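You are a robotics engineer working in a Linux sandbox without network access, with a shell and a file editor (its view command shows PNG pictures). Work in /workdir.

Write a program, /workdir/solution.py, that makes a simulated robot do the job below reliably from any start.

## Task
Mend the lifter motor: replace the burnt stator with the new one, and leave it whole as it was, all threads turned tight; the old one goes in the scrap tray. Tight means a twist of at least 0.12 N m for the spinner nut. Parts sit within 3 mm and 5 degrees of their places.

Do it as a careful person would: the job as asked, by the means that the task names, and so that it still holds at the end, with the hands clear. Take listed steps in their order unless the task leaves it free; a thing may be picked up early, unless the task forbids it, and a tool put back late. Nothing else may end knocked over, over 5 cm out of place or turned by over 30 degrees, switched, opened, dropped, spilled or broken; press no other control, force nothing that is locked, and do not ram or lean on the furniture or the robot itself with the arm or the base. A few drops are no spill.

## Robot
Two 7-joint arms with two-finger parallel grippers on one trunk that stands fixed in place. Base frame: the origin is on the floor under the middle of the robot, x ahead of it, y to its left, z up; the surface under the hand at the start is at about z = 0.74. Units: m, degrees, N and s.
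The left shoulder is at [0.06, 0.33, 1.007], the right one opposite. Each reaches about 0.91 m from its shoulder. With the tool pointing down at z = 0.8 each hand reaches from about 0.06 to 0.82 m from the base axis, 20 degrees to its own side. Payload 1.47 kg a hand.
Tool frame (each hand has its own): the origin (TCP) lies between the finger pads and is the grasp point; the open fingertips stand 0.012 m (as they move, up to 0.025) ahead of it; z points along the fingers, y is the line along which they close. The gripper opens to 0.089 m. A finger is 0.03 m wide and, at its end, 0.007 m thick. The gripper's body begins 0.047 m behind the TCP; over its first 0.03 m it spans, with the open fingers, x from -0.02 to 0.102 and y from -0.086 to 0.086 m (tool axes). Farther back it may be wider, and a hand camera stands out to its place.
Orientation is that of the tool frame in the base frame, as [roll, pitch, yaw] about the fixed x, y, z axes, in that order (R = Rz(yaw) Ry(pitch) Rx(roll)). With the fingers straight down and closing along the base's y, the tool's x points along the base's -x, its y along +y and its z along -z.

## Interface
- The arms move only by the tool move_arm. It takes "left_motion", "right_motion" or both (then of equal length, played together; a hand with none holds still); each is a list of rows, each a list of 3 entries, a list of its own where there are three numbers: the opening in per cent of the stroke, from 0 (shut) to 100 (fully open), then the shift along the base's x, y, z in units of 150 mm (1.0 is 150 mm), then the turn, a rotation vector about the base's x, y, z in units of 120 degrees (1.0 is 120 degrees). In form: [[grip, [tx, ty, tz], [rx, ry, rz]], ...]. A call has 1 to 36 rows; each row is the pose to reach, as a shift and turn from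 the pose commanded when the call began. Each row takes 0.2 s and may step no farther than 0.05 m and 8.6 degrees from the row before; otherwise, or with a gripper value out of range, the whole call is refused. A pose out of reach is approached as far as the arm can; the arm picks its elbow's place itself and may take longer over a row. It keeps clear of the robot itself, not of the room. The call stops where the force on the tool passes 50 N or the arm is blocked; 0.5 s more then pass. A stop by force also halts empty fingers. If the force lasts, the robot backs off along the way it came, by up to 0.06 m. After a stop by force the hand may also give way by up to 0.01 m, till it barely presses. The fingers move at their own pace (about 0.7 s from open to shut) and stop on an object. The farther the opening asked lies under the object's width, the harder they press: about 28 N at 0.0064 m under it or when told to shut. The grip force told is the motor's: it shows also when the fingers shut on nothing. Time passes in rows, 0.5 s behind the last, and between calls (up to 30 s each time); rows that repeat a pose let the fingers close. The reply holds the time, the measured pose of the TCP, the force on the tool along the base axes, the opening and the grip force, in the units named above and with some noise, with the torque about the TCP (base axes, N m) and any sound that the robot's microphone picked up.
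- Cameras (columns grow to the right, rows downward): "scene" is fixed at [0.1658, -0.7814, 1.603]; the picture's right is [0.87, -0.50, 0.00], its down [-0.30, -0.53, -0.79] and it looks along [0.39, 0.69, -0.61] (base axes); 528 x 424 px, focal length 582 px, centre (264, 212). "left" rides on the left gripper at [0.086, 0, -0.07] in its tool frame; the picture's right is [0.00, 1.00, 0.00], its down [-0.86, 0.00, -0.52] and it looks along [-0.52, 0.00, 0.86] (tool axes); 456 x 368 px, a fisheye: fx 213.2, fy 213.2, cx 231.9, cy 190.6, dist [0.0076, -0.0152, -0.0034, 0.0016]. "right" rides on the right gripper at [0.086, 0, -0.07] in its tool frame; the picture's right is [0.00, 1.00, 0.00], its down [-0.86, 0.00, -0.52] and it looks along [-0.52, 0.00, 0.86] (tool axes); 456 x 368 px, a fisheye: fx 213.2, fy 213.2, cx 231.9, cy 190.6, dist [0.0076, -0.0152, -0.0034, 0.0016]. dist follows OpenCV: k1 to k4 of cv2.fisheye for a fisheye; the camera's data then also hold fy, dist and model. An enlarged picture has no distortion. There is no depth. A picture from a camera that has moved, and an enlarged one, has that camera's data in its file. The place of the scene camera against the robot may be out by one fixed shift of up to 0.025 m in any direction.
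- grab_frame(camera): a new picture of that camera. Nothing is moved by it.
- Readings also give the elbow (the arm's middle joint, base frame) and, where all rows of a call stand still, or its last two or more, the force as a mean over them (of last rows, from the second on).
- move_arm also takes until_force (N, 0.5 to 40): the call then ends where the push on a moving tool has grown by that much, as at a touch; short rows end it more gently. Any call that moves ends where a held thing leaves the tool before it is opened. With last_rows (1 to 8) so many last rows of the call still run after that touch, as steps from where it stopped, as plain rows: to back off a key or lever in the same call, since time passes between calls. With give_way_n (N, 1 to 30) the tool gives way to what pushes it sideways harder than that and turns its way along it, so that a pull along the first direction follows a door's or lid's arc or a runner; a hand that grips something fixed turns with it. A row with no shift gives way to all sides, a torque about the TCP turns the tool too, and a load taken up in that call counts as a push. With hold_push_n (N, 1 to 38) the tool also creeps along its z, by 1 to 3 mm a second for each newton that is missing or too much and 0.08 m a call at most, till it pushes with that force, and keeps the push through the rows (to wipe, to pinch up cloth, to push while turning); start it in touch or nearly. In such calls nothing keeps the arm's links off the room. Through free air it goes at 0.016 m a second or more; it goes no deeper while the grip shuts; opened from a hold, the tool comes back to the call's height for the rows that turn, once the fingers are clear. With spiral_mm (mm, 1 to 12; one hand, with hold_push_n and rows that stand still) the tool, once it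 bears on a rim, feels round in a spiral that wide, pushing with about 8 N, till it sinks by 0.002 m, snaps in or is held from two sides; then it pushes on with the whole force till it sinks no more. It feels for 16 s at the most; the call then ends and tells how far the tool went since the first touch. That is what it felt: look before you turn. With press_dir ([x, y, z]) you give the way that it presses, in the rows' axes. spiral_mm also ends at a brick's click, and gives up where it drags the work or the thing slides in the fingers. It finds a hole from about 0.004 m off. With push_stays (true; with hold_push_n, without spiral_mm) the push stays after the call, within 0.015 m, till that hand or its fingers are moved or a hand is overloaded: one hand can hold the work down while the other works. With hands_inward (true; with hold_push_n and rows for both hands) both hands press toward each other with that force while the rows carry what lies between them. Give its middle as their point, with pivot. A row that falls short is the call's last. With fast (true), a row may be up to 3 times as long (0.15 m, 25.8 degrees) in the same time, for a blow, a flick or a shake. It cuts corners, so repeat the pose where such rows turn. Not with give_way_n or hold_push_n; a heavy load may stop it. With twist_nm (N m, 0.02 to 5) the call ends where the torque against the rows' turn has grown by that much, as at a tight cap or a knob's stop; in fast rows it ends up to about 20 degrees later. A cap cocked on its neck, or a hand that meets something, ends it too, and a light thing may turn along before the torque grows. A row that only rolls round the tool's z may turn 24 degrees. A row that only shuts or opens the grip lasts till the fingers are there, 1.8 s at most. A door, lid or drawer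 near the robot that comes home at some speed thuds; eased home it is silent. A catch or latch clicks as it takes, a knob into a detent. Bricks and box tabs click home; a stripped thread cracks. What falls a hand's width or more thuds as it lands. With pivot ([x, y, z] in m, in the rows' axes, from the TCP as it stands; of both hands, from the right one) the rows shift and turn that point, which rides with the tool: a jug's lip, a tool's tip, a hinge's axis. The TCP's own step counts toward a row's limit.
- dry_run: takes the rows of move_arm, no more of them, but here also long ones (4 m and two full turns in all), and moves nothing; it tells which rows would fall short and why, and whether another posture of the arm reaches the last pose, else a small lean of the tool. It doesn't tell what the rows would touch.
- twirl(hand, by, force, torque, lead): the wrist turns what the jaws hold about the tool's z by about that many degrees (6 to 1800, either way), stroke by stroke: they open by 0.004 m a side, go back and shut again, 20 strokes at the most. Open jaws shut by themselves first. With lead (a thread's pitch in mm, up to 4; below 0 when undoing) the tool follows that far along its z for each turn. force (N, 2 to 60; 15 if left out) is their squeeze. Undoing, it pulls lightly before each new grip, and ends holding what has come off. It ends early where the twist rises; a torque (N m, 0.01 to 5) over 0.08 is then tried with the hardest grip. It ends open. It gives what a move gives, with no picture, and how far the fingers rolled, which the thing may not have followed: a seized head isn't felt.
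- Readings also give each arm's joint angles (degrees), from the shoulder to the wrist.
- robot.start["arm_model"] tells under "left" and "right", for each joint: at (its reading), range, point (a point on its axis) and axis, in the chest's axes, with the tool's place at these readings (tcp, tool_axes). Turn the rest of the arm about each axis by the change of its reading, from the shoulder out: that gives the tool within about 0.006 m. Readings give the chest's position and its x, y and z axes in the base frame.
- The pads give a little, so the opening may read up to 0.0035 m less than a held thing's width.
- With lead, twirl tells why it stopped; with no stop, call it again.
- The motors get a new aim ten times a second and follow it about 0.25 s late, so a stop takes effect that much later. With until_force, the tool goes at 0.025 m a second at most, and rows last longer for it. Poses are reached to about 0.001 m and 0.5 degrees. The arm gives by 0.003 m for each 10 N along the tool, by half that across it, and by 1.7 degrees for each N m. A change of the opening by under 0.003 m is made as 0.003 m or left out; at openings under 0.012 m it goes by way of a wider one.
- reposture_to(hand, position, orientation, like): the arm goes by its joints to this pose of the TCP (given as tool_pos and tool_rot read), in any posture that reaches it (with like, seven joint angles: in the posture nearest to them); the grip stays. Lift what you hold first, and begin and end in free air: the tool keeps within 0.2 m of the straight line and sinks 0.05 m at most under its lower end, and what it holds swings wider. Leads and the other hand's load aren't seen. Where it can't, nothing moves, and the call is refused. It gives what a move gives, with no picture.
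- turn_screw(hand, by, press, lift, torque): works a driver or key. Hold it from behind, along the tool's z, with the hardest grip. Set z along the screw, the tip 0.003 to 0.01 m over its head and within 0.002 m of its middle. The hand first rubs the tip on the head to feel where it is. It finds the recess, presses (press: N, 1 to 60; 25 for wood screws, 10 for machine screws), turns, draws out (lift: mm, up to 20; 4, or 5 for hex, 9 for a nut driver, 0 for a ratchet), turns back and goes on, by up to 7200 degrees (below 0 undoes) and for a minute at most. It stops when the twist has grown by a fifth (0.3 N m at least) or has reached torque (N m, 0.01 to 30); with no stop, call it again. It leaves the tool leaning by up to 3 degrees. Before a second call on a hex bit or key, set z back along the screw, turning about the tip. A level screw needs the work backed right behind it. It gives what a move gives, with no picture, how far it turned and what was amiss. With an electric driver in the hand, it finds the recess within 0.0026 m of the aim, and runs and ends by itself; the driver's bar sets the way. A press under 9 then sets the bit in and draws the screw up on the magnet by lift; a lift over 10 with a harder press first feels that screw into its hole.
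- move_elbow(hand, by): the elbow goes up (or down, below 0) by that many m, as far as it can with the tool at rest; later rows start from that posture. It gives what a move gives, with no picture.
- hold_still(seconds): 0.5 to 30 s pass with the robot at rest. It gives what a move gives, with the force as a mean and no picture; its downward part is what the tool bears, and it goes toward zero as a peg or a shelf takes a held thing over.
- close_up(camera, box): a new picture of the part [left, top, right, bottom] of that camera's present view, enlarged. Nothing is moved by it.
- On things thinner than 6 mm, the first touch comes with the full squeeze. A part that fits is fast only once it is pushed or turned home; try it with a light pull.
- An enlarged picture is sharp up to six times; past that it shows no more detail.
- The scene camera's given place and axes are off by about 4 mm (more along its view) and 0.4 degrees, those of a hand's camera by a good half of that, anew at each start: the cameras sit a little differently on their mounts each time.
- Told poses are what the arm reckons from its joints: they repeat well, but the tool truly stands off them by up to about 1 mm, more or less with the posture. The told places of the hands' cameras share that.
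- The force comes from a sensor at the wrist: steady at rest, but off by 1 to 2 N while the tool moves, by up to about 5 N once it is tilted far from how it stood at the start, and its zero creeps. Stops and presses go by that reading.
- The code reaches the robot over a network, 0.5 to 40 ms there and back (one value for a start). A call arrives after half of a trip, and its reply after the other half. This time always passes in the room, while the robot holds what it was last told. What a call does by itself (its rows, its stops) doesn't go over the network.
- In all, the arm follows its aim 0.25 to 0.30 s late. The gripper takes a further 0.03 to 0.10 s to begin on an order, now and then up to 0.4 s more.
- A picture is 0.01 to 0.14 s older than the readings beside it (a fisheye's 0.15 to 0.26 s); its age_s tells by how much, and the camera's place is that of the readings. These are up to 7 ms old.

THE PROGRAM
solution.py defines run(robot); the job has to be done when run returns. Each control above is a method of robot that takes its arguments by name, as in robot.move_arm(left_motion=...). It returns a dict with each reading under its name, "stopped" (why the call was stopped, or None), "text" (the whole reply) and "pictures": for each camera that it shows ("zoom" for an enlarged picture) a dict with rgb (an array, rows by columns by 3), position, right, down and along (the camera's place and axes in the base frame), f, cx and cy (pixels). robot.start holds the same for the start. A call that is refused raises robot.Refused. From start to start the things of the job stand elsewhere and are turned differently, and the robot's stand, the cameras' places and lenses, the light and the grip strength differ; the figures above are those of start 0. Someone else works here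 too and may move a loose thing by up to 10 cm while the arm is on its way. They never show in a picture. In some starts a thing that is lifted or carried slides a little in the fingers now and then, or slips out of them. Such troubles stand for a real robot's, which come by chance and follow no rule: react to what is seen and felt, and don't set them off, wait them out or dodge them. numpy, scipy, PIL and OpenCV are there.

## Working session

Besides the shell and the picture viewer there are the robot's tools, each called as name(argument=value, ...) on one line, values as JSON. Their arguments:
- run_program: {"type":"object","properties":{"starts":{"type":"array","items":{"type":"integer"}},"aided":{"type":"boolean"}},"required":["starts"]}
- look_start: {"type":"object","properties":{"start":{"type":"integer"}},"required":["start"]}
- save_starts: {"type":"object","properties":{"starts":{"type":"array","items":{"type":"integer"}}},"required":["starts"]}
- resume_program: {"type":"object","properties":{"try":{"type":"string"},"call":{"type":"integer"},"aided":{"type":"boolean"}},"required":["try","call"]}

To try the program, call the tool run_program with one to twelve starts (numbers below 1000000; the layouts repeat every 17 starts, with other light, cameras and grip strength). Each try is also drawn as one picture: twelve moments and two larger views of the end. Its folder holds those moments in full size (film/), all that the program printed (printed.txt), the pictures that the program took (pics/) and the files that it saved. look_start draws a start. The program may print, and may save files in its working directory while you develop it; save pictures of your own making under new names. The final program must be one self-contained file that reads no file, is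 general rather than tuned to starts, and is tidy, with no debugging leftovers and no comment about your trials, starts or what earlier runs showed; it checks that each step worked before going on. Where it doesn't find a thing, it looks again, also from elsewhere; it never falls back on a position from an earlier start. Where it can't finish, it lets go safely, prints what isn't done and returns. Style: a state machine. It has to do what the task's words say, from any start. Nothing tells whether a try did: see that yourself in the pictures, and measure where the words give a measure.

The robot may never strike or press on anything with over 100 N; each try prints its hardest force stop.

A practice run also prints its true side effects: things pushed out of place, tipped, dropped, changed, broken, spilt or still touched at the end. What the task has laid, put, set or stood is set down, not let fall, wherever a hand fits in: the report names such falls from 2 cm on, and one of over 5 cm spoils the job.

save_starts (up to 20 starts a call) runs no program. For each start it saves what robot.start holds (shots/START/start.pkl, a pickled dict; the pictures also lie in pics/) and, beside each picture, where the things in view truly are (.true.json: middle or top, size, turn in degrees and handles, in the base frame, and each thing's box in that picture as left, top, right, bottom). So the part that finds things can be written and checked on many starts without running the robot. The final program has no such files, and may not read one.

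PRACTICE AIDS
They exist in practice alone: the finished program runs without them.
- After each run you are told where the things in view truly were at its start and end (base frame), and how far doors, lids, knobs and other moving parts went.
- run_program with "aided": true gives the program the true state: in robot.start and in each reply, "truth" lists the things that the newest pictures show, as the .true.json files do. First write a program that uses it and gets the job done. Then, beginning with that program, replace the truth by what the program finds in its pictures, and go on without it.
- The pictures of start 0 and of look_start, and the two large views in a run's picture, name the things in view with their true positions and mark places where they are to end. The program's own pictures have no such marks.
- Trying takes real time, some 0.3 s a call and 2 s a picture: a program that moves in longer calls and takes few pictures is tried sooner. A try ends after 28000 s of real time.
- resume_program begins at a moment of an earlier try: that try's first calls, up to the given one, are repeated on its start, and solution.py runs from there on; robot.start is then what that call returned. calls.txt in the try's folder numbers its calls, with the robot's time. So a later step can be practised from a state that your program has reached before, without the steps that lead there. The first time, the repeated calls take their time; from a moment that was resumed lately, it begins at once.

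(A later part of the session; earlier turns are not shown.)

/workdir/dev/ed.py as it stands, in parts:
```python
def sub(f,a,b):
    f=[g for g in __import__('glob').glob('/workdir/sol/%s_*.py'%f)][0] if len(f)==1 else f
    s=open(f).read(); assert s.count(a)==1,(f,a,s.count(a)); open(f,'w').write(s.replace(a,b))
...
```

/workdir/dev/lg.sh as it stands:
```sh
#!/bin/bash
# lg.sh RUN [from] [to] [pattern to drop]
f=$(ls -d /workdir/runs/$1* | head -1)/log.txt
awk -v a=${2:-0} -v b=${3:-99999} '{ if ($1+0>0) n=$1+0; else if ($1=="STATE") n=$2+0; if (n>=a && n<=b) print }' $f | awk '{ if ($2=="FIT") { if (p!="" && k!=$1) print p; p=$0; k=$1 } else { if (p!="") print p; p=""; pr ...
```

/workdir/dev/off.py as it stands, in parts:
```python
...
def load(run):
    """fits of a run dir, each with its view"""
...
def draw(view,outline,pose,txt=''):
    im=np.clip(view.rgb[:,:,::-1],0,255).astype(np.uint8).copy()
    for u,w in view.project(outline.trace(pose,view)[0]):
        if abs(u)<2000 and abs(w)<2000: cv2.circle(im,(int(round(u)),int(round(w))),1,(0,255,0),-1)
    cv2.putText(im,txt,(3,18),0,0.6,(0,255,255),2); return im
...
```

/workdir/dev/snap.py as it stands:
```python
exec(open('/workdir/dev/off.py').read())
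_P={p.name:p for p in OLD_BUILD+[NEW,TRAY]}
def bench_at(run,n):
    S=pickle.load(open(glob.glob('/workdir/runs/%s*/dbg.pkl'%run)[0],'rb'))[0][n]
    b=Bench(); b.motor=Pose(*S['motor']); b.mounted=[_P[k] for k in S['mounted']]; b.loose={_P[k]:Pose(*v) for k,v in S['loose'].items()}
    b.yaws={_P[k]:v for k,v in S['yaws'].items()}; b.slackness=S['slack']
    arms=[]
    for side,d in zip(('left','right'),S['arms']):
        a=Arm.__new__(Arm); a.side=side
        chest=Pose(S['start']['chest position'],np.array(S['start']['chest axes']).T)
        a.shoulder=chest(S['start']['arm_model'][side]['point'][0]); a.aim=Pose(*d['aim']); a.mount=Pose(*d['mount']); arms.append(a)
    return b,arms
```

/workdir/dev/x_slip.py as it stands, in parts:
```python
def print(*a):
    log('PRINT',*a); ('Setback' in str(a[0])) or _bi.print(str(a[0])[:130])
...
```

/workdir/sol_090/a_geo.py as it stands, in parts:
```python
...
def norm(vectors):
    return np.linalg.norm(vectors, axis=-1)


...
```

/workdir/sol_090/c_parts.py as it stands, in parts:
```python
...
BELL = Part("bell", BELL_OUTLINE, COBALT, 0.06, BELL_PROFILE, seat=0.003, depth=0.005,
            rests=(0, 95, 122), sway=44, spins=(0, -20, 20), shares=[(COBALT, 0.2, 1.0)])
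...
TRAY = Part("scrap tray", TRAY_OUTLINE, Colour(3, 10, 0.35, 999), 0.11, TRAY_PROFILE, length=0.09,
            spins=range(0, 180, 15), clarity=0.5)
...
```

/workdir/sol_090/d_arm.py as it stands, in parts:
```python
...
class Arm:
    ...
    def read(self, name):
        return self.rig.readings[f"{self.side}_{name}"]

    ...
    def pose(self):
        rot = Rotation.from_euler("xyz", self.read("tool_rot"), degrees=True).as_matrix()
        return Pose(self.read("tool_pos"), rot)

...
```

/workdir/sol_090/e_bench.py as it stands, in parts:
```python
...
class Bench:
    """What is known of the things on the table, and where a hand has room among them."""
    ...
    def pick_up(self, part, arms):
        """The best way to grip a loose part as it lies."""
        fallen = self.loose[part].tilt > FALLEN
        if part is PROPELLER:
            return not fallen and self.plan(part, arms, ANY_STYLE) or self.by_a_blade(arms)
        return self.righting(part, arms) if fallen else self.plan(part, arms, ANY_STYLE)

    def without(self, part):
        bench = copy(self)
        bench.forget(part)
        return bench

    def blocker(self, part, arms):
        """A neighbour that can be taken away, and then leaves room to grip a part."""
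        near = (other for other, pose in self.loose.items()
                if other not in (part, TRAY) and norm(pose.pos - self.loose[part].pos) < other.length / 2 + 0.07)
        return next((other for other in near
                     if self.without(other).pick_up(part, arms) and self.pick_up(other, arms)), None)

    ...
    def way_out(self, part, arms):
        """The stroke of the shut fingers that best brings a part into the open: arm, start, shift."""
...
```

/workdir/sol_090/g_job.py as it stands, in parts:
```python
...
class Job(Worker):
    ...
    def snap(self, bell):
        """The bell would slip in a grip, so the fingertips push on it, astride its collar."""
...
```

```bash
cd /workdir && sed -n 170,385p sol/e_bench.py && sed -n 50,182p sol/g_job.py
```

```text
        """A tool pose, raised to where the fingers and their load pass over everything."""
        level = max(obstacle.top.pos[2] for obstacle in self.things()) + 0.043
        return pose + max(level - pose.pos[2], 0.0) * UP

    def cost(self, arm, tool, skin, blocks):
        """How awkward a tool pose is; infinite if it is out of reach or without room."""
        slack = min(arm.slack(tool), arm.slack(self.above(tool)))
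        roll, lean = abs(arm.roll(tool)), angle_between(tool.axis, -UP)
        if slack < 0.008 or roll > 125 or lean > 66:
            return np.inf
        room = clearance(tool(skin), blocks)
        if room < 0.003:
            return np.inf
        return (0.05 * roll + 0.3 * lean + 100 * abs(tool.rot[2, 1])
                + 300 * max(0.035 - slack, 0.0) + 3000 * max(0.015 - room, 0.0))

    def room(self, part, tool):
        """The clearance of a hand that is open for a part."""
        blocks = self.things(but=part) + self.surroundings()
        return clearance(tool(hand_skin(part.width + FINGER_PLAY)), blocks)

    def aversion(self, part, headings):
        """The cost of coming at a part from a side where that has failed."""
        return 40 * np.sum(np.abs(wrap(np.subtract.outer(headings, self.missed[part]))) < 50, axis=-1)

    def plan(self, part, arms, styles, target=None, period=15):
        """The best way to grip a part, and to bring it to target but for turns by period."""
        skin = hand_skin(part.width + FINGER_PLAY)
        blocks = self.things(but=part) + self.surroundings()
        headings = HEADINGS[::12] if part is PROPELLER else HEADINGS
        turns = wrap(headings - headings[:, None])
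        best = Plan(np.inf, None, None)
        for style, arm in itertools.product(styles, arms):
            unease = 2000 * abs(style.offset + style.station) + 120 * style.rise
            if unease > best.cost:
                continue
            grips = [grip_on(part, heading, style) for heading in headings]
            first, last = (np.array([self.cost(arm, pose @ grip, skin, blocks) for grip in grips])
                           for pose in (self.pose(part), target or self.pose(part)))
            first += unease + self.aversion(part, self.pose(part).yaw + headings)
            costs = np.add.outer(first, last) + 0.02 * np.abs(turns) + np.where(turns % period, np.inf, 0)
            way = np.unravel_index(np.argmin(costs), costs.shape)
            if costs[way] < best.cost:
                best = Plan(costs[way], arm, grips[way[0]], turns[way])
        return best if best.arm else None

    def righting(self, part, arms):
        """The best way to grip a fallen part: to stand it up, else on its side, else elsewhere."""
        pose, skin = self.loose[part], hand_skin(part.width + FINGER_PLAY)
        blocks = self.things(but=part) + self.surroundings()
        headings = [way for way in azimuth(pose.axis) + HEADINGS if abs(toward(way + 90) @ pose.axis) < 0.1]
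        turns = []
        for heading, first, last in itertools.product(headings, LEANS, LEANS):
            held = tool_rot(heading, first).T @ pose.rot
            stance = part.stance(tool_rot(heading, last) @ held)
            ranks = (stance.tilt < part.sway, abs(stance.tilt - part.rests[-1]) < 11, first == last)
            if any(ranks):
                unrest = 1000 * ranks.index(True) or 2 * stance.tilt
                turns.append((unrest + self.aversion(part, heading), held, (first, last), stance))
        best = Plan(np.inf, None, None)
        for unrest, held, leans, stance in sorted(turns, key=lambda option: option[0]):
            for offset in OFFSETS if unrest < best.cost else []:
                grip, cover = clasp(part, held, leans, offset)
                for arm in arms if cover > 0.5 else []:
                    cost = unrest + 50 * (1 - cover) + 500 * abs(offset)
                    cost += self.cost(arm, pose @ grip, skin, blocks)
                    best = min(best, Plan(cost, arm, grip, 0.0, stance), key=lambda plan: plan.cost)
        return best if best.arm else None

    def by_a_blade(self, arms):
        """The best way to grip the propeller by a blade, and to lay it down so that it falls top up.

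        The blade's twist rolls it flat between the pads, and always the same way round. That puts
        the hub on edge; the hand is to roll it back from there, or onward if it lay on its top.
        """
        pose, bench = self.loose[PROPELLER], self.without(PROPELLER)
        flat = bench.loose[PROPELLER] = face_up(pose)
        plan = bench.plan(PROPELLER, arms, BY_A_BLADE)
        if plan:
            sense = np.copysign(1.0, plan.grip.pos[0] * pose.axis[2])
            middle = Pose((0, sense * TIPPING_WAY, 0.0115), turn(sense * 15 * X) @ flat.rot.T @ pose.rot)
            return plan._replace(grip=pose.inverse() @ flat @ plan.grip,
                                 stance=middle.raised(-PROPELLER.waist), thin=True)

    def pick_up(self, part, arms):
        """The best way to grip a loose part as it lies."""
        fallen = self.loose[part].tilt > FALLEN
        if part is PROPELLER:
            return not fallen and self.plan(part, arms, ANY_STYLE) or self.by_a_blade(arms)
        return self.righting(part, arms) if fallen else self.plan(part, arms, ANY_STYLE)

    def without(self, part):
        bench = copy(self)
        bench.forget(part)
        return bench

    def blocker(self, part, arms):
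        """A neighbour that can be taken away, and then leaves room to grip a part."""
        near = (other for other, pose in self.loose.items()
                if other not in (part, TRAY) and norm(pose.pos - self.loose[part].pos) < other.length / 2 + 0.07)
        return next((other for other in near
                     if self.without(other).pick_up(part, arms) and self.pick_up(other, arms)), None)

    def under_blades(self, part, arms):
        """Whether a loose part can be gripped only while the propeller is off the motor."""
        if part not in self.loose or norm(self.loose[part].pos - self.motor.pos) > 0.2:
            return False
        off, on = self.without(PROPELLER), self.without(PROPELLER)
        on.mounted.append(PROPELLER)
        return not on.pick_up(part, arms) and bool(off.pick_up(part, arms))

    def way_out(self, part, arms):
        """The stroke of the shut fingers that best brings a part into the open: arm, start, shift."""
        skin, blocks = hand_skin(0.0), self.things(but=part) + self.surroundings()
        strokes = (self.blade_strokes if part is PROPELLER else self.round_strokes)(part, blocks)
        best, least = None, np.inf
        for merit, tips, heading, shift in sorted(strokes, key=lambda stroke: -stroke[0]):
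            for arm, lean in itertools.product(arms, (0, 25)) if -merit < least else []:
                lowest = tips + FINGER_HALF_WIDTH * np.sin(np.radians(lean)) * UP
                start = Pose(lowest, tool_rot(heading, lean)).raised(-fingertip(0.0))
                costs = (self.cost(arm, start + share * shift, skin, blocks) - merit for share in (0, 1, 0.3, 0.7))
                costs = list(itertools.takewhile(least.__gt__, costs))
                if len(costs) == 4:
                    best, least = (arm, start, shift), float(max(costs))
        return best

    def skimming(self, point, shift):
        """A point, put at the height where the fingertips pass just over the floor."""
        return np.append(point[:2], max(self.floor(point, -0.02), self.floor(point + shift, -0.02)) + 0.0045)

    def blade_strokes(self, propeller, blocks):
        """Pushes on a blade that swing the hub round: merit, fingertips, heading and shift of each."""
        body = np.array(list(itertools.product(np.linspace(-0.06, 0.1, 17), (-0.01, 0.01), [0.005])))
        for end, side, stroke in itertools.product((0, 180), (-1, 1), (0.035, 0.05, 0.07)):
            blade = face_up(self.loose[propeller]) @ Pose((0, 0, 0), turn(end * UP))
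            swung = blade @ Pose(-0.09 * X, turn(side * np.degrees(stroke / 0.18) * UP)) @ Pose(0.09 * X)
            room = max(self.room(propeller, swung @ grip_on(propeller, way)) for way in (0, 180))
            merit = 6000 * min(room, 0.015) + 3000 * min(clearance(swung(body), blocks), 0.0) - 200 * stroke
            shift = side * stroke * blade.rot[:, 1]
            for station, way in itertools.product((0.06, 0.075, 0.09), (0, 180)):
                yield merit, self.skimming(blade((station, -side * 0.022, 0)), shift), blade.yaw + way, shift

    def round_strokes(self, part, blocks):
        """Pushes on a round part, and strokes over its top that roll it if it has fallen."""
        pose = self.loose[part]
        body = pose(np.concatenate(rings(*part.profile))[::10])
        middle, top = body.mean(axis=0), body[body[:, 2] > body[:, 2].max() - MM].mean(axis=0)
        for way in azimuth(pose.axis) + HEADINGS:
            ahead = toward(way)
            rooms = [clearance(body + length * ahead, blocks) for length in (0.008, 0.016, 0.025)]
            if min(rooms) < -MM or self.floor(middle + 0.035 * ahead) != self.floor(middle):
                continue
            merit, back = 6000 * min(rooms[-1], 0.025), np.min((body - middle) @ ahead)
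            for swing, aside in itertools.product((0, 90, 180, 270), (0, -1, 1)):
                lead, flank = (0.012, 0.015) if swing % 180 else (0.019, 0.0075)
                off_centre = aside * flank * toward(way + 90)
                tips = self.skimming(middle + (back - lead) * ahead + off_centre, 0.03 * ahead)
                for rise in np.arange(0.0, top[2] - tips[2] - 0.005, 0.009):
                    yield merit - 1000 * rise - 20 * abs(aside), tips + rise * UP, way + swing, 0.03 * ahead
                if FALLEN < pose.tilt < INVERTED and abs(ahead @ pose.axis) < 0.01:
                    tips = top + (0.008 - lead) * ahead + 0.6 * off_centre
                    yield merit - 20 - 20 * abs(aside), tips, way + swing, 2.4 * lead * ahead

    def spots(self, part, fitter):
        """Free places for a part on the board, the best first; fitter is to reach them easily."""
        blocks = self.things(but=part) + (shape(PROPELLER, self.seat(PROPELLER)) if part in (WASHER, NUT) else [])
        grid = np.array(list(itertools.product(np.arange(-0.12, 0.121, 0.01),
                                               np.arange(-0.2, 0.201, 0.01), [BOARD_TOP])))
        strain = np.maximum(norm((self.motor(grid) - fitter.shoulder)[:, :2]) - 0.68, 0.0)
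        reach = np.linspace(-0.5, 0.5, 13) * (part.length - part.width)
        ranked = []
        for yaw in (0.0, 90.0) if part is PROPELLER else (0.0,):
            points = grid[:, None] + reach[:, None] * toward(yaw)
            room = np.min([gaps(self.motor(points), obstacle)[0] for obstacle in blocks]
                          + [np.min(BOARD_HALF - np.abs(points[..., :2]), axis=-1) + 0.01], axis=0)
            room -= part.width / 2
            ease = np.minimum([room[:, 6], room.min(axis=1)], 0.032).mean(axis=0)
            merit = ease - 0.04 * norm(grid[:, :2]) - strain
            ranked += [(merit[k], self.motor @ Pose(grid[k], turn(yaw * UP)))
                       for k in np.flatnonzero(room.min(axis=1) > 0.006)]
        return [spot for _, spot in sorted(ranked, key=lambda pair: -pair[0])]

    def best_turn(self, hold, spot, arms):
        """The cost and pose of the easiest way to lay a held part on a spot."""
        arm, part, in_hand, stance, thin = hold
        skin = hand_skin(part.width + FINGER_PLAY)
        blocks = self.things(but=part) + self.surroundings()
        options = []
        for heading in HEADINGS[::12] if part is PROPELLER else HEADINGS:
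            pose = spot @ Pose((0, 0, 0), turn(heading * UP)) @ stance
            tool = pose @ in_hand.inverse()
            cost = self.cost(arm, tool, skin, blocks) + 0.06 * abs(arm.roll(tool) - arm.roll(arm.aim))
            if FALLEN < stance.tilt < INVERTED and not thin:  # the grip that stands it up needs reach too
                lean = part.sway - part.rests[-1] + LEANS[-2]
                again = Pose(part.middle(pose), tool_rot(azimuth(pose.axis), lean)).raised(-0.012)
                cost += min(self.cost(other, again, skin, self.things(but=part)) for other in arms)
            options.append((cost, pose))
        return min(options, key=lambda option: option[0])
        return self.propeller_yaw if part is PROPELLER else self.bench.yaws[BURNT if part is NEW else part]

    def skew(self, part):
        """How far the new stator's teeth, or the propeller's blades, are turned from how they were."""
        return wrap(self.bench.yaws[part] - self.old_yaw(part), 30 if part is NEW else 180)

    def step(self):
        """The step of the repair that is due, and the part that it is about."""
        mounted = self.bench.mounted
        if BURNT in mounted[:-1]:
            return {NUT: State.UNSCREW, BELL: State.PULL_OFF}.get(mounted[-1], State.LIFT_OFF), mounted[-1]
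        if State.SCRAP not in self.done:
            return State.SCRAP, BURNT
        if BELL in mounted and State.SNAP not in self.done:
            return State.SNAP, BELL
        for part, fastener in (NEW, BELL), (PROPELLER, NUT):
            if part in mounted and fastener not in mounted and abs(self.skew(part)) > YAW_TOLERANCE:
                if self.attempts[State.ALIGN, part] < ATTEMPTS / 2:
                    return State.ALIGN if part is mounted[-1] else State.LIFT_OFF, mounted[-1]
        for part in (WASHER, NUT) if BELL in mounted else ():
            if self.bench.under_blades(part, self.arms):
                return (State.LIFT_OFF, mounted[-1]) if PROPELLER in mounted else (State.MOVE, part)
        if len(mounted) < len(NEW_BUILD):
            return State.FIT, NEW_BUILD[len(mounted)]
        return next((state for state in (State.TIGHTEN, State.INSPECT) if state not in self.done), State.DONE), NUT

    def due(self):
        """The next state: the step that is due, or what has to be put right before it."""
        bench = self.bench
        if State.SURVEY not in self.done:
            return State.SURVEY, BELL
        state, part = self.step()
        if state is not State.DONE and State.REVIEW not in self.done:
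            return State.REVIEW, part
        for other, pose in bench.loose.items():
            if pose.pos[2] > bench.motor.pos[2] + 0.01:  # it has come to lie on the motor
                state, part = State.MOVE, other
        for needed in (part, TRAY) if state is State.SCRAP else (part,):
            if not bench.knows(needed):
                return State.SEARCH, needed
        if part in bench.loose:
            if bench.pick_up(part, self.arms):
                return State.RIGHT if bench.loose[part].tilt > FALLEN else state, part
            if not (part is BURNT and bench.in_tray(part)):
                blocker = bench.blocker(part, self.arms)
                return (State.MOVE, blocker) if blocker else (State.SHOVE, part)
        return state, part

    def run(self):
        state, part = self.due()
        while state is not State.DONE and self.attempts[state, part] < ATTEMPTS:
            self.attempts[state, part] += state is not State.REVIEW
            self.done.discard(State.REVIEW)
            try:
                self.handlers[state](part)
            except Trouble as trouble:
                print(f"Setback while trying to {state.value.format(part.name)}: {trouble}.")
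                self.recover()
            self.relax()
            state, part = self.due()
        for arm in self.arms:
            with suppress(Trouble):
                self.travel(arm, arm.home)
        if state is State.DONE:
            print("The motor is mended, and the burnt stator lies in the scrap tray.")
        else:
            print(f"Not done: could not {state.value.format(part.name)}, nor do what follows.")

    def recover(self):
        """Free the hands: lift them clear, and lay down what is still held."""
        with suppress(Trouble):
            if self.hold:
                self.check_hold()
        for arm in sorted(self.arms, key=lambda arm: arm is self.helper):
            with suppress(Trouble):
                if not (self.hold and self.hold.arm is arm) and arm.opening < arm.gap - 3 * MM:
                    arm.grip(arm.gap + FINGER_PLAY)
                arm.move(self.above(arm.aim))
        self.helper = None
        for lay_down in (self.park, self.park, self.park, self.let_down):
            self.relax()
            with suppress(Trouble):
                if self.hold:
                    lay_down()

    def relax(self):
        for arm in self.arms:
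            with suppress(Trouble):
                if arm.cramped:
                    arm.relax()

    # --- the states

    def survey(self, _):
        for arm in self.arms:
            self.calibrate(arm)
        self.find_motor()
        for arm in sorted(self.arms, key=lambda arm: arm is self.nearest(self.bench.motor.pos)):
            self.balance_colours(arm)
        self.bench.yaws[PROPELLER] = 90.0
        self.measure_turn(PROPELLER)
        self.propeller_yaw = self.bench.yaws[PROPELLER]
        self.done.add(State.SURVEY)

    def review(self, _):
        """Search for all that has been moved, or has not been seen since it was lost."""
        self.done.add(State.REVIEW)
        wanted = NEW_BUILD + [TRAY] + ([] if State.SCRAP in self.done else [BURNT])
        for part in self.strays() + [part for part in wanted if not self.bench.knows(part)]:
            with suppress(Trouble):
                self.find(part)

    def relocate(self, part):
        self.take(part, self.bench.pick_up(part, self.arms))
        self.park()

    def shove(self, part):
        """Stroke a part into the open, and have it searched for again."""
        stroke = self.bench.way_out(part, self.arms)
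        self.bench.forget(part)
        if stroke is None:
            raise Trouble("no hand has room to push it")
        arm, start, shift = stroke
        arm.opening = 0.0
        self.travel(arm, start + 0.03 * UP)
        self.lower(arm, start + 0.006 * UP)
        arm.feel(start + -0.0025 * UP, 3, step=MM)
        arm.feel(arm.aim + shift, 6, step=2.5 * MM)
        arm.move(arm.aim + 0.003 * (UP - unit(shift)))
        arm.move(self.above(arm.aim))

    def unscrew(self, nut):
        """Twirling with lead pulls at the nut, which can lift the boom: that is for the last turn."""
```

```bash
cd /workdir && cat dev/off.py | head -40 && cat > /tmp/t1.py <<'EOF'
exec(open('/workdir/dev/snap.py').read())
import time
S=pickle.load(open(glob.glob('/workdir/runs/092_start5*/dbg.pkl')[0],'rb'))
print(type(S),len(S), list(S[0].keys())[-6:])
b,arms=bench_at('092_start5',753)
print({p.name:(np.round(v.pos,4),round(v.tilt),round(v.yaw)) for p,v in b.loose.items()}, [p.name for p in b.mounted], b.motor.pos)
F=load('092_start5')
print(type(F),len(F))
for f in F[-6:]:
    print({k:(v if not hasattr(v,'shape') or v.size<20 else v.shape) for k,v in f.items()} if isinstance(f,dict) else [type(x) for x in f])
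EOF
python /tmp/t1.py 2>&1 | cut -c1-600 | tail -20
```

```text
import glob,pickle,json,cv2,numpy as np
exec(''.join(open(f).read() for f in sorted(glob.glob('/workdir/sol/?_*.py'))))
np.set_printoptions(precision=4,suppress=True,linewidth=200)
def load(run):
    """fits of a run dir, each with its view"""
    d=run if '/' in run else glob.glob('/workdir/runs/%s*'%run)[0]
    snap,fits=pickle.load(open(d+'/dbg.pkl','rb'))
    if fits and 'pic' not in fits[0]:
        calls=[int(l.split()[0]) for l in open(d+'/calls.txt') if 'close_up' in l]
        pics=dict(zip(calls,sorted(glob.glob(d+'/pics/*zoom.png'))))
    for f in fits:
        if 'pic' in f: p=dict(f['pic']); p['rgb']=cv2.imdecode(p['rgb'],1)
        else:
            p=json.load(open(pics[f['n']][:-3]+'json')); p['rgb']=cv2.imread(pics[f['n']])[:,:,::-1]
        f['view']=View(p,f['eye'],Pose(*f['tool'])); f['P']=Pose(*f['pose']); f['run']=d.split('/')[-1]
    return fits
def draw(view,outline,pose,txt=''):
    im=np.clip(view.rgb[:,:,::-1],0,255).astype(np.uint8).copy()
    for u,w in view.project(outline.trace(pose,view)[0]):
        if abs(u)<2000 and abs(w)<2000: cv2.circle(im,(int(round(u)),int(round(w))),1,(0,255,0),-1)
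    cv2.putText(im,txt,(3,18),0,0.6,(0,255,255),2); return im
import sys; sys.path.insert(0,'/workdir/dev'); from mont import mont
def pic(run,n):
    d=glob.glob('/workdir/runs/%s'%run)[0]
    calls=[int(l.split()[0]) for l in open(d+'/calls.txt') if 'close_up' in l]
    f=dict(zip(calls,sorted(glob.glob(d+'/pics/*zoom.png'))))[min(c for c in calls if c>=n)]
    p=json.load(open(f[:-3]+'json')); p['rgb']=cv2.imread(f)[:,:,::-1]
    return View(p,np.array(p['position']),None)
       [-0.    ,  0.0872, -0.9962],
       [ 0.    , -0.9962, -0.0872]])), 'n': 799, 'name': 'bell', 'eye': array([0.6811, 0.2491, 0.9503]), 'tool': (array([0.631 , 0.2542, 0.8534]), array([[ 0.8983, -0.1315,  0.4191],
       [-0.1199, -0.9913, -0.0542],
       [ 0.4226, -0.0016, -0.9063]])), 'pose': (array([0.6753, 0.2817, 0.7765]), array([[-1.    , -0.    , -0.0006],
       [ 0.0006,  0.1816, -0.9834],
       [ 0.0001, -0.9834, -0.1816]])), 'truth': {'new stator': {'name': 'new stator', 'centre': [0.691, 0.081, 0.785], 'size': [0.035, 0.035, 0.014], 'yaw': 93.0, 'tilt': 0, 'foot_top_z': [0.778, 0.792]}, 'lifter propeller': {'name': 'lifter propeller', 'centre': [0.629, 0.18, 0.759], 'size': [0.2, 0.021, 0.01], 'yaw': -89.0, 'tilt': 0, 'foot_top_z': [0.754, 0.764]}, 'propeller washer': {'name': 'propeller washer', 'centre': [0.65, 0.015, 0.757], 'size': [0.022, 0.022, 0.006], 'yaw': -61.0, 'tilt': 0, 'foot_top_z': [0.754, 0.76]}, 'motor bell': {'name': 'motor bell', 'centre': [0.645, 0.085, 0
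{'sup': np.float64(0.8235294117647058), 'pic': {'position': array([0.647 , 0.0831, 0.9551]), 'right': array([-0.3917, -0.9201,  0.0008]), 'down': array([-0.9154,  0.3897,  0.1008]), 'along': array([-0.0931,  0.0388, -0.9949]), 'f': 661.9, 'cx': 220.1, 'cy': 337.6, 'age_s': 0.218, 'rgb': array([137,  80,  78, ...,  66,  96, 130], shape=(301041,), dtype=uint8)}, 'guess': (array([0.6562, 0.0897, 0.7809]), array([[-1.    , -0.    ,  0.    ],
       [-0.    ,  0.5299, -0.848 ],
       [ 0.    , -0.848 , -0.5299]])), 'n': 805, 'name': 'bell', 'eye': array([0.6501, 0.0833, 0.9516]), 'tool': (array([0.6037, 0.1012, 0.8543]), array([[ 0.8315, -0.3907,  0.3948],
       [-0.353 , -0.9205, -0.1676],
       [ 0.4289, -0.    , -0.9033]])), 'pose': (array([0.6506, 0.0663, 0.7797]), array([[-0.9479, -0.2109, -0.2388],
       [-0.3146,  0.5012,  0.8061],
       [-0.0503,  0.8393, -0.5414]])), 'truth': {'new stator': {'name': 'new stator', 'centre': [0.691, 0.081, 0.785], 'size': [0.035, 0.035, 0.014], 'yaw': 93.0, 'tilt': 0, 'foot_top_z': [0.778, 0.792]}, 'lifter propeller': {'name': 'lifter propeller', 'centre': [0.629, 0.18, 0.759], 'size': [0.2, 0.021, 0.01], 'yaw': -89.0, 'tilt': 0, 'foot_top_z': [0.754, 0.764]}, 'propeller washer': {'name': 'propeller washer', 'centre': [0.65, 0.015, 0.757], 'size': [0.022, 0.022, 0.006], 'yaw': -61.0, 'tilt': 0, 'foot_top_z': [0.754, 0.76]}, 'motor bell': {'name': 'motor bell', 'centre': [0.645, 0.085, 0
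{'sup': np.float64(0.8151260504201681), 'pic': {'position': array([0.6292, 0.077 , 0.955 ]), 'right': array([-0.4078, -0.9131,  0.0026]), 'down': array([-0.9082,  0.4059,  0.1024]), 'along': array([-0.0945,  0.0394, -0.9947]), 'f': 661.9, 'cx': 220.1, 'cy': 337.6, 'age_s': 0.193, 'rgb': array([137,  80,  78, ...,  66,  96, 130], shape=(299453,), dtype=uint8)}, 'guess': (array([0.638 , 0.0833, 0.7809]), array([[-0.4472, -0.8944,  0.    ],
       [-0.474 ,  0.237 , -0.848 ],
       [ 0.7585, -0.3793, -0.5299]])), 'n': 809, 'name': 'bell', 'eye': array([0.6323, 0.0772, 0.9515]), 'tool': (array([0.5859, 0.0957, 0.8543]), array([[ 0.8266, -0.4065,  0.3893],
       [-0.3663, -0.9136, -0.1763],
       [ 0.4274,  0.0032, -0.9041]])), 'pose': (array([0.6505, 0.0663, 0.7798]), array([[ 0.397 , -0.8857, -0.2405],
       [-0.4231, -0.4092,  0.8084],
       [-0.8145, -0.2192, -0.5372]])), 'truth': {'new stator': {'name': 'new stator', 'centre': [0.691, 0.081, 0.785], 'size': [0.035, 0.035, 0.014], 'yaw': 93.0, 'tilt': 0, 'foot_top_z': [0.778, 0.792]}, 'lifter propeller': {'name': 'lifter propeller', 'centre': [0.629, 0.18, 0.759], 'size': [0.2, 0.021, 0.01], 'yaw': -89.0, 'tilt': 0, 'foot_top_z': [0.754, 0.764]}, 'propeller washer': {'name': 'propeller washer', 'centre': [0.65, 0.015, 0.757], 'size': [0.022, 0.022, 0.006], 'yaw': -61.0, 'tilt': 0, 'foot_top_z': [0.754, 0.76]}, 'motor bell': {'name': 'motor bell', 'centre': [0.645, 0.085, 0
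```

```bash
cd /workdir && cat > /tmp/t1.py <<'EOF'
exec(open('/workdir/dev/snap.py').read())
import time
b,arms=bench_at('092_start5',753)
F=[f for f in load('092_start5') if f['name']=='bell']
b.loose[BELL]=F[-1]['P']
print({p.name:(np.round(v.pos,4),round(v.tilt),round(v.yaw)) for p,v in b.loose.items()}, [p.name for p in b.mounted], b.motor.pos)
print({k:(v['centre'],v.get('tilt')) for k,v in F[-1]['truth'].items()})
t=time.time()
print('pick',b.pick_up(BELL,arms) is not None, 'blocker', b.blocker(BELL,arms), 'way', b.way_out(BELL,arms) is not None, time.time()-t)
for o in list(b.loose):
    if o in (BELL,TRAY): continue
    w=b.without(o); t=time.time()
    print(o.name, 'pick',w.pick_up(BELL,arms) is not None,'way',w.way_out(BELL,arms) is not None,'other',b.pick_up(o,arms) is not None, time.time()-t)
cv2.imwrite('/workdir/m.png',draw(F[-1]['view'],BELL.outline if hasattr(BELL,'outline') else None,F[-1]['P']))
EOF
python /tmp/t1.py 2>&1 | cut -c1-900 | tail -20
```

```text
{'spinner nut': (array([0.6133, 0.017 , 0.7532]), 0, 90), 'washer': (array([0.6499, 0.0147, 0.7528]), 0, 135), 'propeller': (array([0.629 , 0.1804, 0.7535]), 0, 90), 'scrap tray': (array([ 0.7262, -0.1674,  0.7476]), 0, -14), 'bell': (array([0.6505, 0.0663, 0.7798]), 122, 92)} ['new stator'] [0.6905 0.0803 0.778 ]
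{'new stator': ([0.691, 0.081, 0.785], 0), 'lifter propeller': ([0.629, 0.18, 0.759], 0), 'propeller washer': ([0.65, 0.015, 0.757], 0), 'motor bell': ([0.645, 0.085, 0.768], 123), 'spinner nut': ([0.613, 0.017, 0.766], 0), 'motor boom': ([0.69, 0.146, 0.774], 0), 'motor repair board': ([0.69, 0.08, 0.755], 0), 'orange crew t-shirt': ([0.449, -0.5, 0.77], None), 'scrap tray': ([0.726, -0.168, 0.759], 10), 'video plug': ([0.503, 0.708, 0.746], 90), 'motor repair leaflet': ([0.946, 0.099, 0.873], 0), 'burnt stator': ([0.727, -0.167, 0.759], 10), 'wire reel': ([1.015, 0.43, 0.761], 0)}
pick False blocker None way False 4.011900424957275
spinner nut pick False way False other True 1.3581833839416504
washer pick False way False other True 1.984964370727539
propeller pick False way True other True 1.325784683227539
```

```bash
cd /workdir && cat > /tmp/e.py <<'EOF'
exec(open('dev/ed.py').read())
sub('e', '''        """A neighbour that can be taken away, and then leaves room to grip a part."""
        near = (other for other, pose in self.loose.items()
                if other not in (part, TRAY) and norm(pose.pos - self.loose[part].pos) < other.length / 2 + 0.07)
        return next((other for other in near
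                     if self.without(other).pick_up(part, arms) and self.pick_up(other, arms)), None)
''', '''        """A neighbour that has to be taken away to leave room to grip a part, or at least to push it."""
        near = [other for other, pose in self.loose.items()
                if other not in (part, TRAY) and norm(pose.pos - self.loose[part].pos) < other.length / 2 + 0.07]
        for access in (Bench.pick_up, Bench.way_out) if near else ():
            if access(self, part, arms):
                break
            for other in near:
                if access(self.without(other), part, arms) and self.pick_up(other, arms):
                    return other
        return None
''')
EOF
cat dev/ed.py; python /tmp/e.py && python /tmp/t1.py 2>&1 | cut -c1-200 | sed -n 3,6p; cat dev/build.py; sed -n 745,760p runs/092_start5*/calls.txt | cut -c1-150; W=160 dev/lg.sh 092_start5 700 820 | tail -40
```

```text
def sub(f,a,b):
    f=[g for g in __import__('glob').glob('/workdir/sol/%s_*.py'%f)][0] if len(f)==1 else f
    s=open(f).read(); assert s.count(a)==1,(f,a,s.count(a)); open(f,'w').write(s.replace(a,b))
def between(f,a,b,new):
    f=[g for g in __import__('glob').glob('/workdir/sol/%s_*.py'%f)][0]
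    s=open(f).read(); assert s.count(a)==1,(a,s.count(a)); i=s.index(a); j=s.index(b,i) if b else len(s); open(f,'w').write(s[:i]+new+s[j:])
pick False blocker <__main__.Part object at 0x7f1848bb25d0> way False 5.763273000717163
spinner nut pick False way False other True 1.5177571773529053
washer pick False way False other True 2.1512837409973145
propeller pick False way True other True 1.365297794342041
# build.py [clean] | [RUN N] [exp.py]
import sys,glob,pickle,base64
s=''.join(open(f).read() for f in sorted(glob.glob('/workdir/sol/?_*.py')))
a=sys.argv[1:]
if a!=['clean']:
    s+=open('/workdir/dev/dbg.py').read()
    if a and not a[0].endswith('.py'):
        snap=pickle.load(open(glob.glob('/workdir/runs/%s*/dbg.pkl'%a[0])[0],'rb'))[0][int(a[1])]
        s+='_RESUME=%r\n'%base64.b64encode(pickle.dumps(snap))
    if a and a[-1].endswith('.py'): s+=open(a[-1]).read()
open('/workdir/solution.py','w').write(s); compile(s,'s','exec'); print(len(s.split('\n')),'lines')
745 1844.9 s move_arm
746 1845.0 s close_up
747 1847.8 s move_arm
748 1847.9 s close_up
749 1852.7 s move_arm
750 1854.3 s move_arm
751 1854.3 s close_up
752 1857.2 s move_arm
753 1857.3 s close_up
754 1866.9 s move_arm
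755 1866.9 s close_up
756 1869.6 s move_arm
757 1872.5 s move_arm
758 1872.5 s close_up
759 1880.5 s move_arm
760 1883.7 s move_arm
 717 FIT <genexpr> bell 0.83 [0.6505 0.0663 0.779 ] tilt 123.4 yaw 78.3 moved [ -1.5 -24.5 -1.9] err [-0.1 -0.3 -1.6] tt 123 yaw 115.0
 719 FIT <genexpr> bell 0.84 [0.6506 0.0663 0.7797] tilt 123.1 yaw 7.6 moved [ 7.2 -4.1 -1.2] err [ 0. -0.3 -0.9] tt 123 yaw 115.0
 721 FIT <genexpr> bell 0.34 [0.8662 0.0617 0.7605] tilt 94.7 yaw 79.3 moved [ 28.1 -16.3 -1.8] err [198.3 -23.4 -9.4] tt 123 yaw 115.0
 724 FIT <genexpr> bell 0.28 [ 0.8662 -0.0209 0.7625] tilt 96.2 yaw 79.3 moved [27.2 -3.4 0.2] err [ 198.3 -106. -7.9] tt 123 yaw 115.0
 732 FIT <genexpr> bell 0.43 [ 0.6599 -0.1542 0.7881] tilt 94.9 yaw 55.7 moved [-18. -12. 1.8] err [ 37.5 -243.6 18.1] tt 123 yaw 115.0
 734 FIT <genexpr> bell 0.34 [ 0.7333 -0.1599 0.7671] tilt 121.3 yaw 48.4 moved [12.7 -5. 0.1] err [ 82.3 -263.6 -12.9] tt 123 yaw 115.0
 739 FIT <genexpr> bell 0.34 [0.8663 0.0447 0.7615] tilt 94.8 yaw 59.5 moved [28. -7.1 -0.9] err [198.4 -40.4 -8.5] tt 123 yaw 115.0
 743 FIT <genexpr> bell 0.38 [0.6751 0.2816 0.7766] tilt 100.6 yaw -160.0 moved [-12.4 22.2 0.3] err [ 30.1 174. 4.4] tt 123 yaw 115.0
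 748 FIT <genexpr> bell 0.45 [ 0.6648 -0.1482 0.7625] tilt 89.8 yaw 19.3 moved [ -1.8 -26.2 0.2] err [ 42.4 -237.5 -5.4] tt 123 yaw 115.0
 753 FIT <genexpr> bell 0.80 [0.6508 0.0667 0.779 ] tilt 123.1 yaw 65.0 moved [ 16.6 -16.6 -1.9] err [ 0.3 0.1 -1.6] tt 123 yaw 115.0
 FOUND bell [0.6505 0.0661 0.7809] tilt 122 0.78*/0.78*/0.78 was None err [ 0. -0.2 0.7] tt 123
 RIGHTING bell None
 RIGHTING bell None
 RIGHTING bell None
 RIGHTING bell None
STATE 753 SHOVE bell t 1857.2
PRINT Setback while trying to push the bell into the open: no hand has room to push it.
 state 753 REVIEW bell t 1857.2
 758 FIT <genexpr> scrap tray 0.68 [ 0.7262 -0.1645 0.7484] tilt 10.0 yaw -13.5 moved [-0. -0.8 -2.4] err [0.2 1.4 1.2] tt 10 yaw -13.0
 FOUND scrap tray [ 0.7263 -0.1675 0.7477] tilt 0 0.48/0.48/0.62*/0.68 was [-0. 0. -0.] err [0.3 0.5 0.7] tt 10
 761 SEAT bell False not 0.19 rise -0.0 yaw -0.1 true [0.737, 0.8]
 765 FIT <genexpr> bell 0.83 [0.6506 0.0663 0.7796] tilt 123.0 yaw 0.0 moved [ 0.4 -16.8 -1.4] err [ 0.2 -0.2 -1. ] tt 123 yaw 115.0
 768 FIT <genexpr> bell 0.34 [ 0.7345 -0.1734 0.7706] tilt 120.2 yaw -161.6 moved [ 5.7 -12. 3.6] err [ 70. -254.6 -9. ] tt 123 yaw 115.0
 770 FIT <genexpr> bell 0.29 [ 0.8669 -0.0348 0.7592] tilt 95.7 yaw 101.1 moved [28.5 -7.7 -3.2] err [ 199.1 -119.9 -11.1] tt 123 yaw 115.0
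 773 FIT <genexpr> bell 0.29 [0.6918 0.081 0.7514] tilt 4.5 yaw -22.9 moved [ 1.2 0.7 -2.7] err [47.2 -5.8 6.3] tt 123 yaw 115.0
 779 FIT <genexpr> bell 0.86 [0.6506 0.0665 0.7793] tilt 123.2 yaw -165.8 moved [ 6.6 -4. -1.6] err [ 0.2 -0.1 -1.3] tt 123 yaw 115.0
 781 FIT <genexpr> bell 0.82 [0.6508 0.066 0.7797] tilt 122.5 yaw 135.4 moved [ -0.8 -42. -1.2] err [ 0.3 -0.4 -0.6] tt 123 yaw 115.0
 783 FIT <genexpr> bell 0.35 [0.8666 0.0782 0.7602] tilt 94.6 yaw 99.4 moved [27. -5.1 -2.1] err [198.6 -6.8 -9.6] tt 123 yaw 115.0
 790 FIT <genexpr> bell 0.44 [ 0.6599 -0.1547 0.7917] tilt 95.4 yaw 59.6 moved [-18.9 -12. -2.6] err [ 37.4 -244.1 21.6] tt 123 yaw 115.0
 792 FIT <genexpr> bell 0.39 [ 0.7334 -0.1601 0.7672] tilt 122.0 yaw 48.0 moved [13.1 -5.8 0.2] err [ 82.3 -263.7 -13. ] tt 123 yaw 115.0
 799 FIT <genexpr> bell 0.37 [0.6753 0.2817 0.7765] tilt 100.5 yaw 180.0 moved [-11.7 22.4 0.2] err [ 30.3 174. 4.4] tt 123 yaw 115.0
 805 FIT <genexpr> bell 0.82 [0.6506 0.0663 0.7797] tilt 122.8 yaw -166.9 moved [ -5.7 -23.5 -1.3] err [ 0.1 -0.2 -0.8] tt 123 yaw 115.0
 809 FIT <genexpr> bell 0.82 [0.6505 0.0663 0.7798] tilt 122.5 yaw 91.5 moved [ 12.6 -17. -1.1] err [ 0. -0.1 -0.6] tt 123 yaw 115.0
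 FOUND bell [0.6505 0.0662 0.7809] tilt 122 0.80*/0.80*/0.82/0.82 was None err [-0. -0. 0.7] tt 123
 RIGHTING bell None
 RIGHTING bell None
 RIGHTING bell None
 RIGHTING bell None
PRINT Not done: could not push the bell into the open, nor do what follows.
END 810 2005.5
```

```bash
cd /workdir && python dev/build.py 092_start5 753 && ls runs | tail -8
```

```text
2088 lines
090_start7410
090_start7411
091_start7401
092_start0
092_start2
092_start3
092_start5
092_start8
```

resume_program(try="092_start5", call=753, aided=true)

```text
start 5: the program ran to its end; ended at 2863 s after 393 calls; force stops 0; side effects: none; picture: runs/093_start5/film.png
truly, at the start (base frame, m): new stator middle [0.776, 0.071, 0.761], turned 101.0 degrees; lifter propeller middle [0.69, 0.08, 0.808], turned -90.0 degrees; propeller washer middle [0.69, 0.08, 0.816], turned -90.0 degrees; motor bell middle [0.69, 0.08, 0.804], turned -90.0 degrees; spinner nut middle [0.69, 0.08, 0.832], turned -90.0 degrees; scrap tray top [0.727, -0.155, 0.753], turned -16.0 degrees; motor boom middle [0.69, 0.146, 0.774], turned -90.0 degrees; orange crew t-shirt middle [0.449, -0.5, 0.77], its own corners (two of the hem, then the upper outer ends) [[0.371, -0.479, 0.742], [0.437, -0.529, 0.745], [0.436, -0.586, 0.741], [0.393, -0.411, 0.741]], the middle of its top edge [0.547, -0.525, 0.749], 18% lying open; scrap tray middle [0.727, -0.156, 0.761], turned -16.0 degrees; motor repair board middle [0.69, 0.08, 0.755], turned -90.0 degrees
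truly, at the end (base frame, m): new stator middle [0.69, 0.079, 0.785], turned 93.0 degrees; lifter propeller middle [0.69, 0.08, 0.808], turned -90.0 degrees; propeller washer middle [0.69, 0.079, 0.816], turned 158.0 degrees; motor bell middle [0.69, 0.08, 0.804], turned 149.0 degrees; spinner nut middle [0.69, 0.08, 0.832], turned 19.0 degrees; burnt stator middle [0.727, -0.168, 0.758], turned 46.0 degrees; scrap tray top [0.726, -0.167, 0.752], turned -13.0 degrees; orange crew t-shirt middle [0.449, -0.5, 0.77], its own corners (two of the hem, then the upper outer ends) [[0.371, -0.479, 0.742], [0.437, -0.529, 0.745], [0.436, -0.586, 0.741], [0.393, -0.411, 0.741]], the middle of its top edge [0.547, -0.525, 0.749], 18% lying open; motor boom middle [0.69, 0.145, 0.774], turned -90.0 degrees; scrap tray middle [0.726, -0.169, 0.759], turned -13.0 degrees; motor repair board middle [0.69, 0.08, 0.755], turned -90.0 degrees; video plug middle [0.503, 0.708, 0.746], turned 90.0 degrees
Setback while trying to stand the bell up: the bell is no longer where it was.
The motor is mended, and the burnt stator lies in the scrap tray.
```

```bash
cd /workdir && W=170 dev/lg.sh 093_start5 0 2000 | grep -E "STATE|PRINT|END" | head -40
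```

```text
STATE 817 MOVE propeller t 1992.6
STATE 841 SHOVE bell t 2042.8
STATE 904 RIGHT bell t 2196.9
STATE 922 RIGHT bell t 2243.7
PRINT Setback while trying to stand the bell up: the bell is no longer where it was.
STATE 979 RIGHT bell t 2378.7
STATE 1000 FIT bell t 2423.2
STATE 1023 SNAP bell t 2467.3
STATE 1036 FIT propeller t 2498.9
STATE 1067 FIT washer t 2554.1
STATE 1092 FIT spinner nut t 2611.0
STATE 1117 TIGHTEN spinner nut t 2702.8
STATE 1138 INSPECT spinner nut t 2843.2
PRINT The motor is mended, and the burnt stator lies in the scrap tray.
END 1146 2862.9
```

View /workdir/runs/093_start5/film.png

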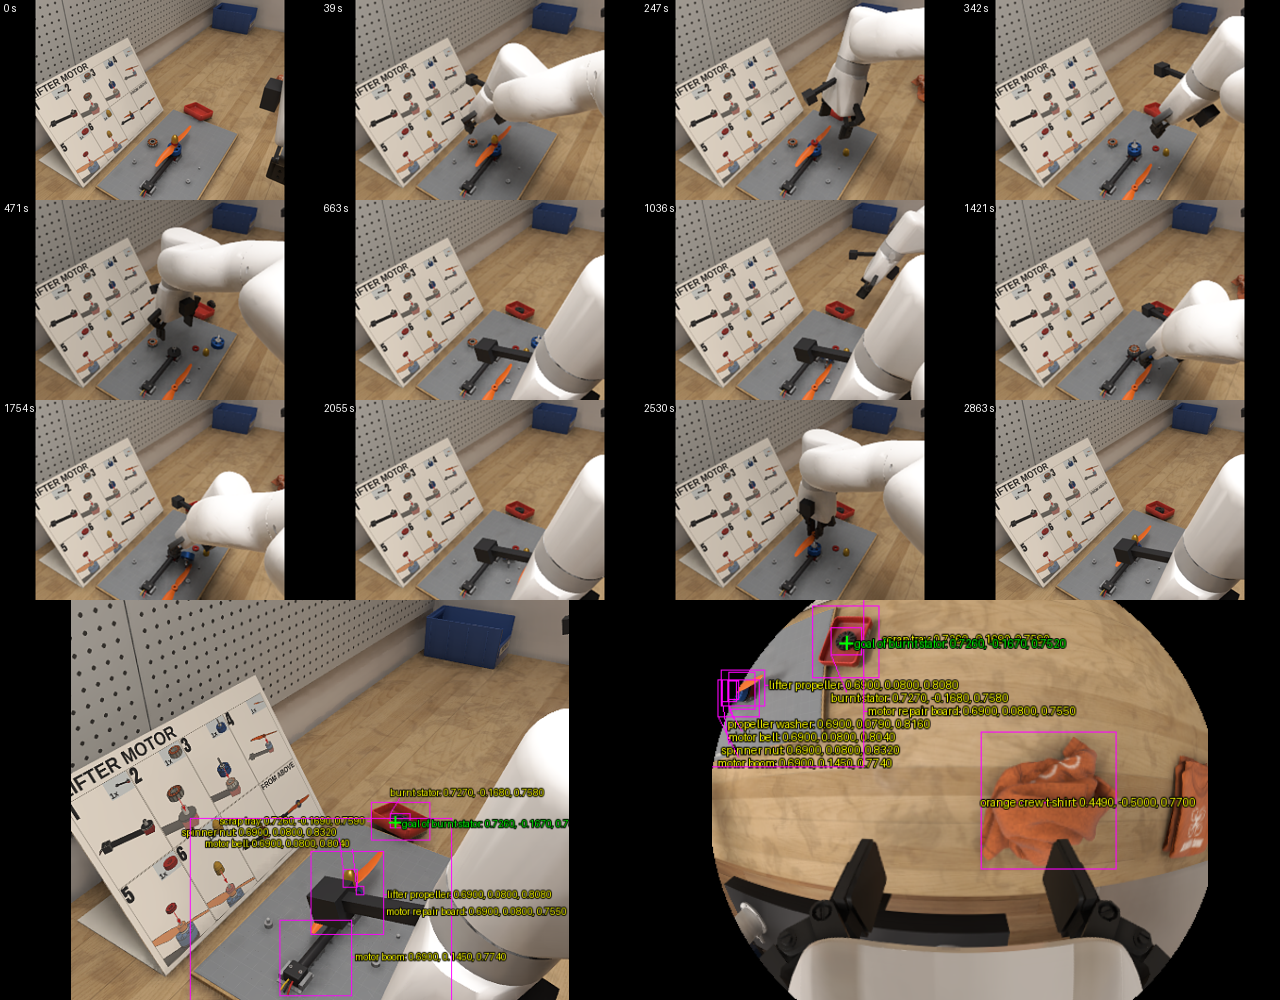

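```bash
cd /workdir && python dev/build.py clean && cp solution.py dev/clean_094.py && rm -rf sol_094 && cp -r sol sol_094 && awk 'length>115' solution.py | wc -l && diff dev/clean_090.py solution.py; python -m pyflakes solution.py 2>&1 | head
```

```text
1986 lines
0
1030,1034c1030,1039
<         """A neighbour that can be taken away, and then leaves room to grip a part."""
<         near = (other for other, pose in self.loose.items()
<                 if other not in (part, TRAY) and norm(pose.pos - self.loose[part].pos) < other.length / 2 + 0.07)
<         return next((other for other in near
<                      if self.without(other).pick_up(part, arms) and self.pick_up(other, arms)), None)
---
>         """A neighbour that has to be taken away to leave room to grip a part, or at least to push it."""
>         near = [other for other, pose in self.loose.items()
>                 if other not in (part, TRAY) and norm(pose.pos - self.loose[part].pos) < other.length / 2 + 0.07]
>         for access in (Bench.pick_up, Bench.way_out) if near else ():
>             if access(self, part, arms):
>                 break
>             for other in near:
>                 if access(self.without(other), part, arms) and self.pick_up(other, arms):
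>                     return other
>         return None
python3.13: No module named pyflakes
```

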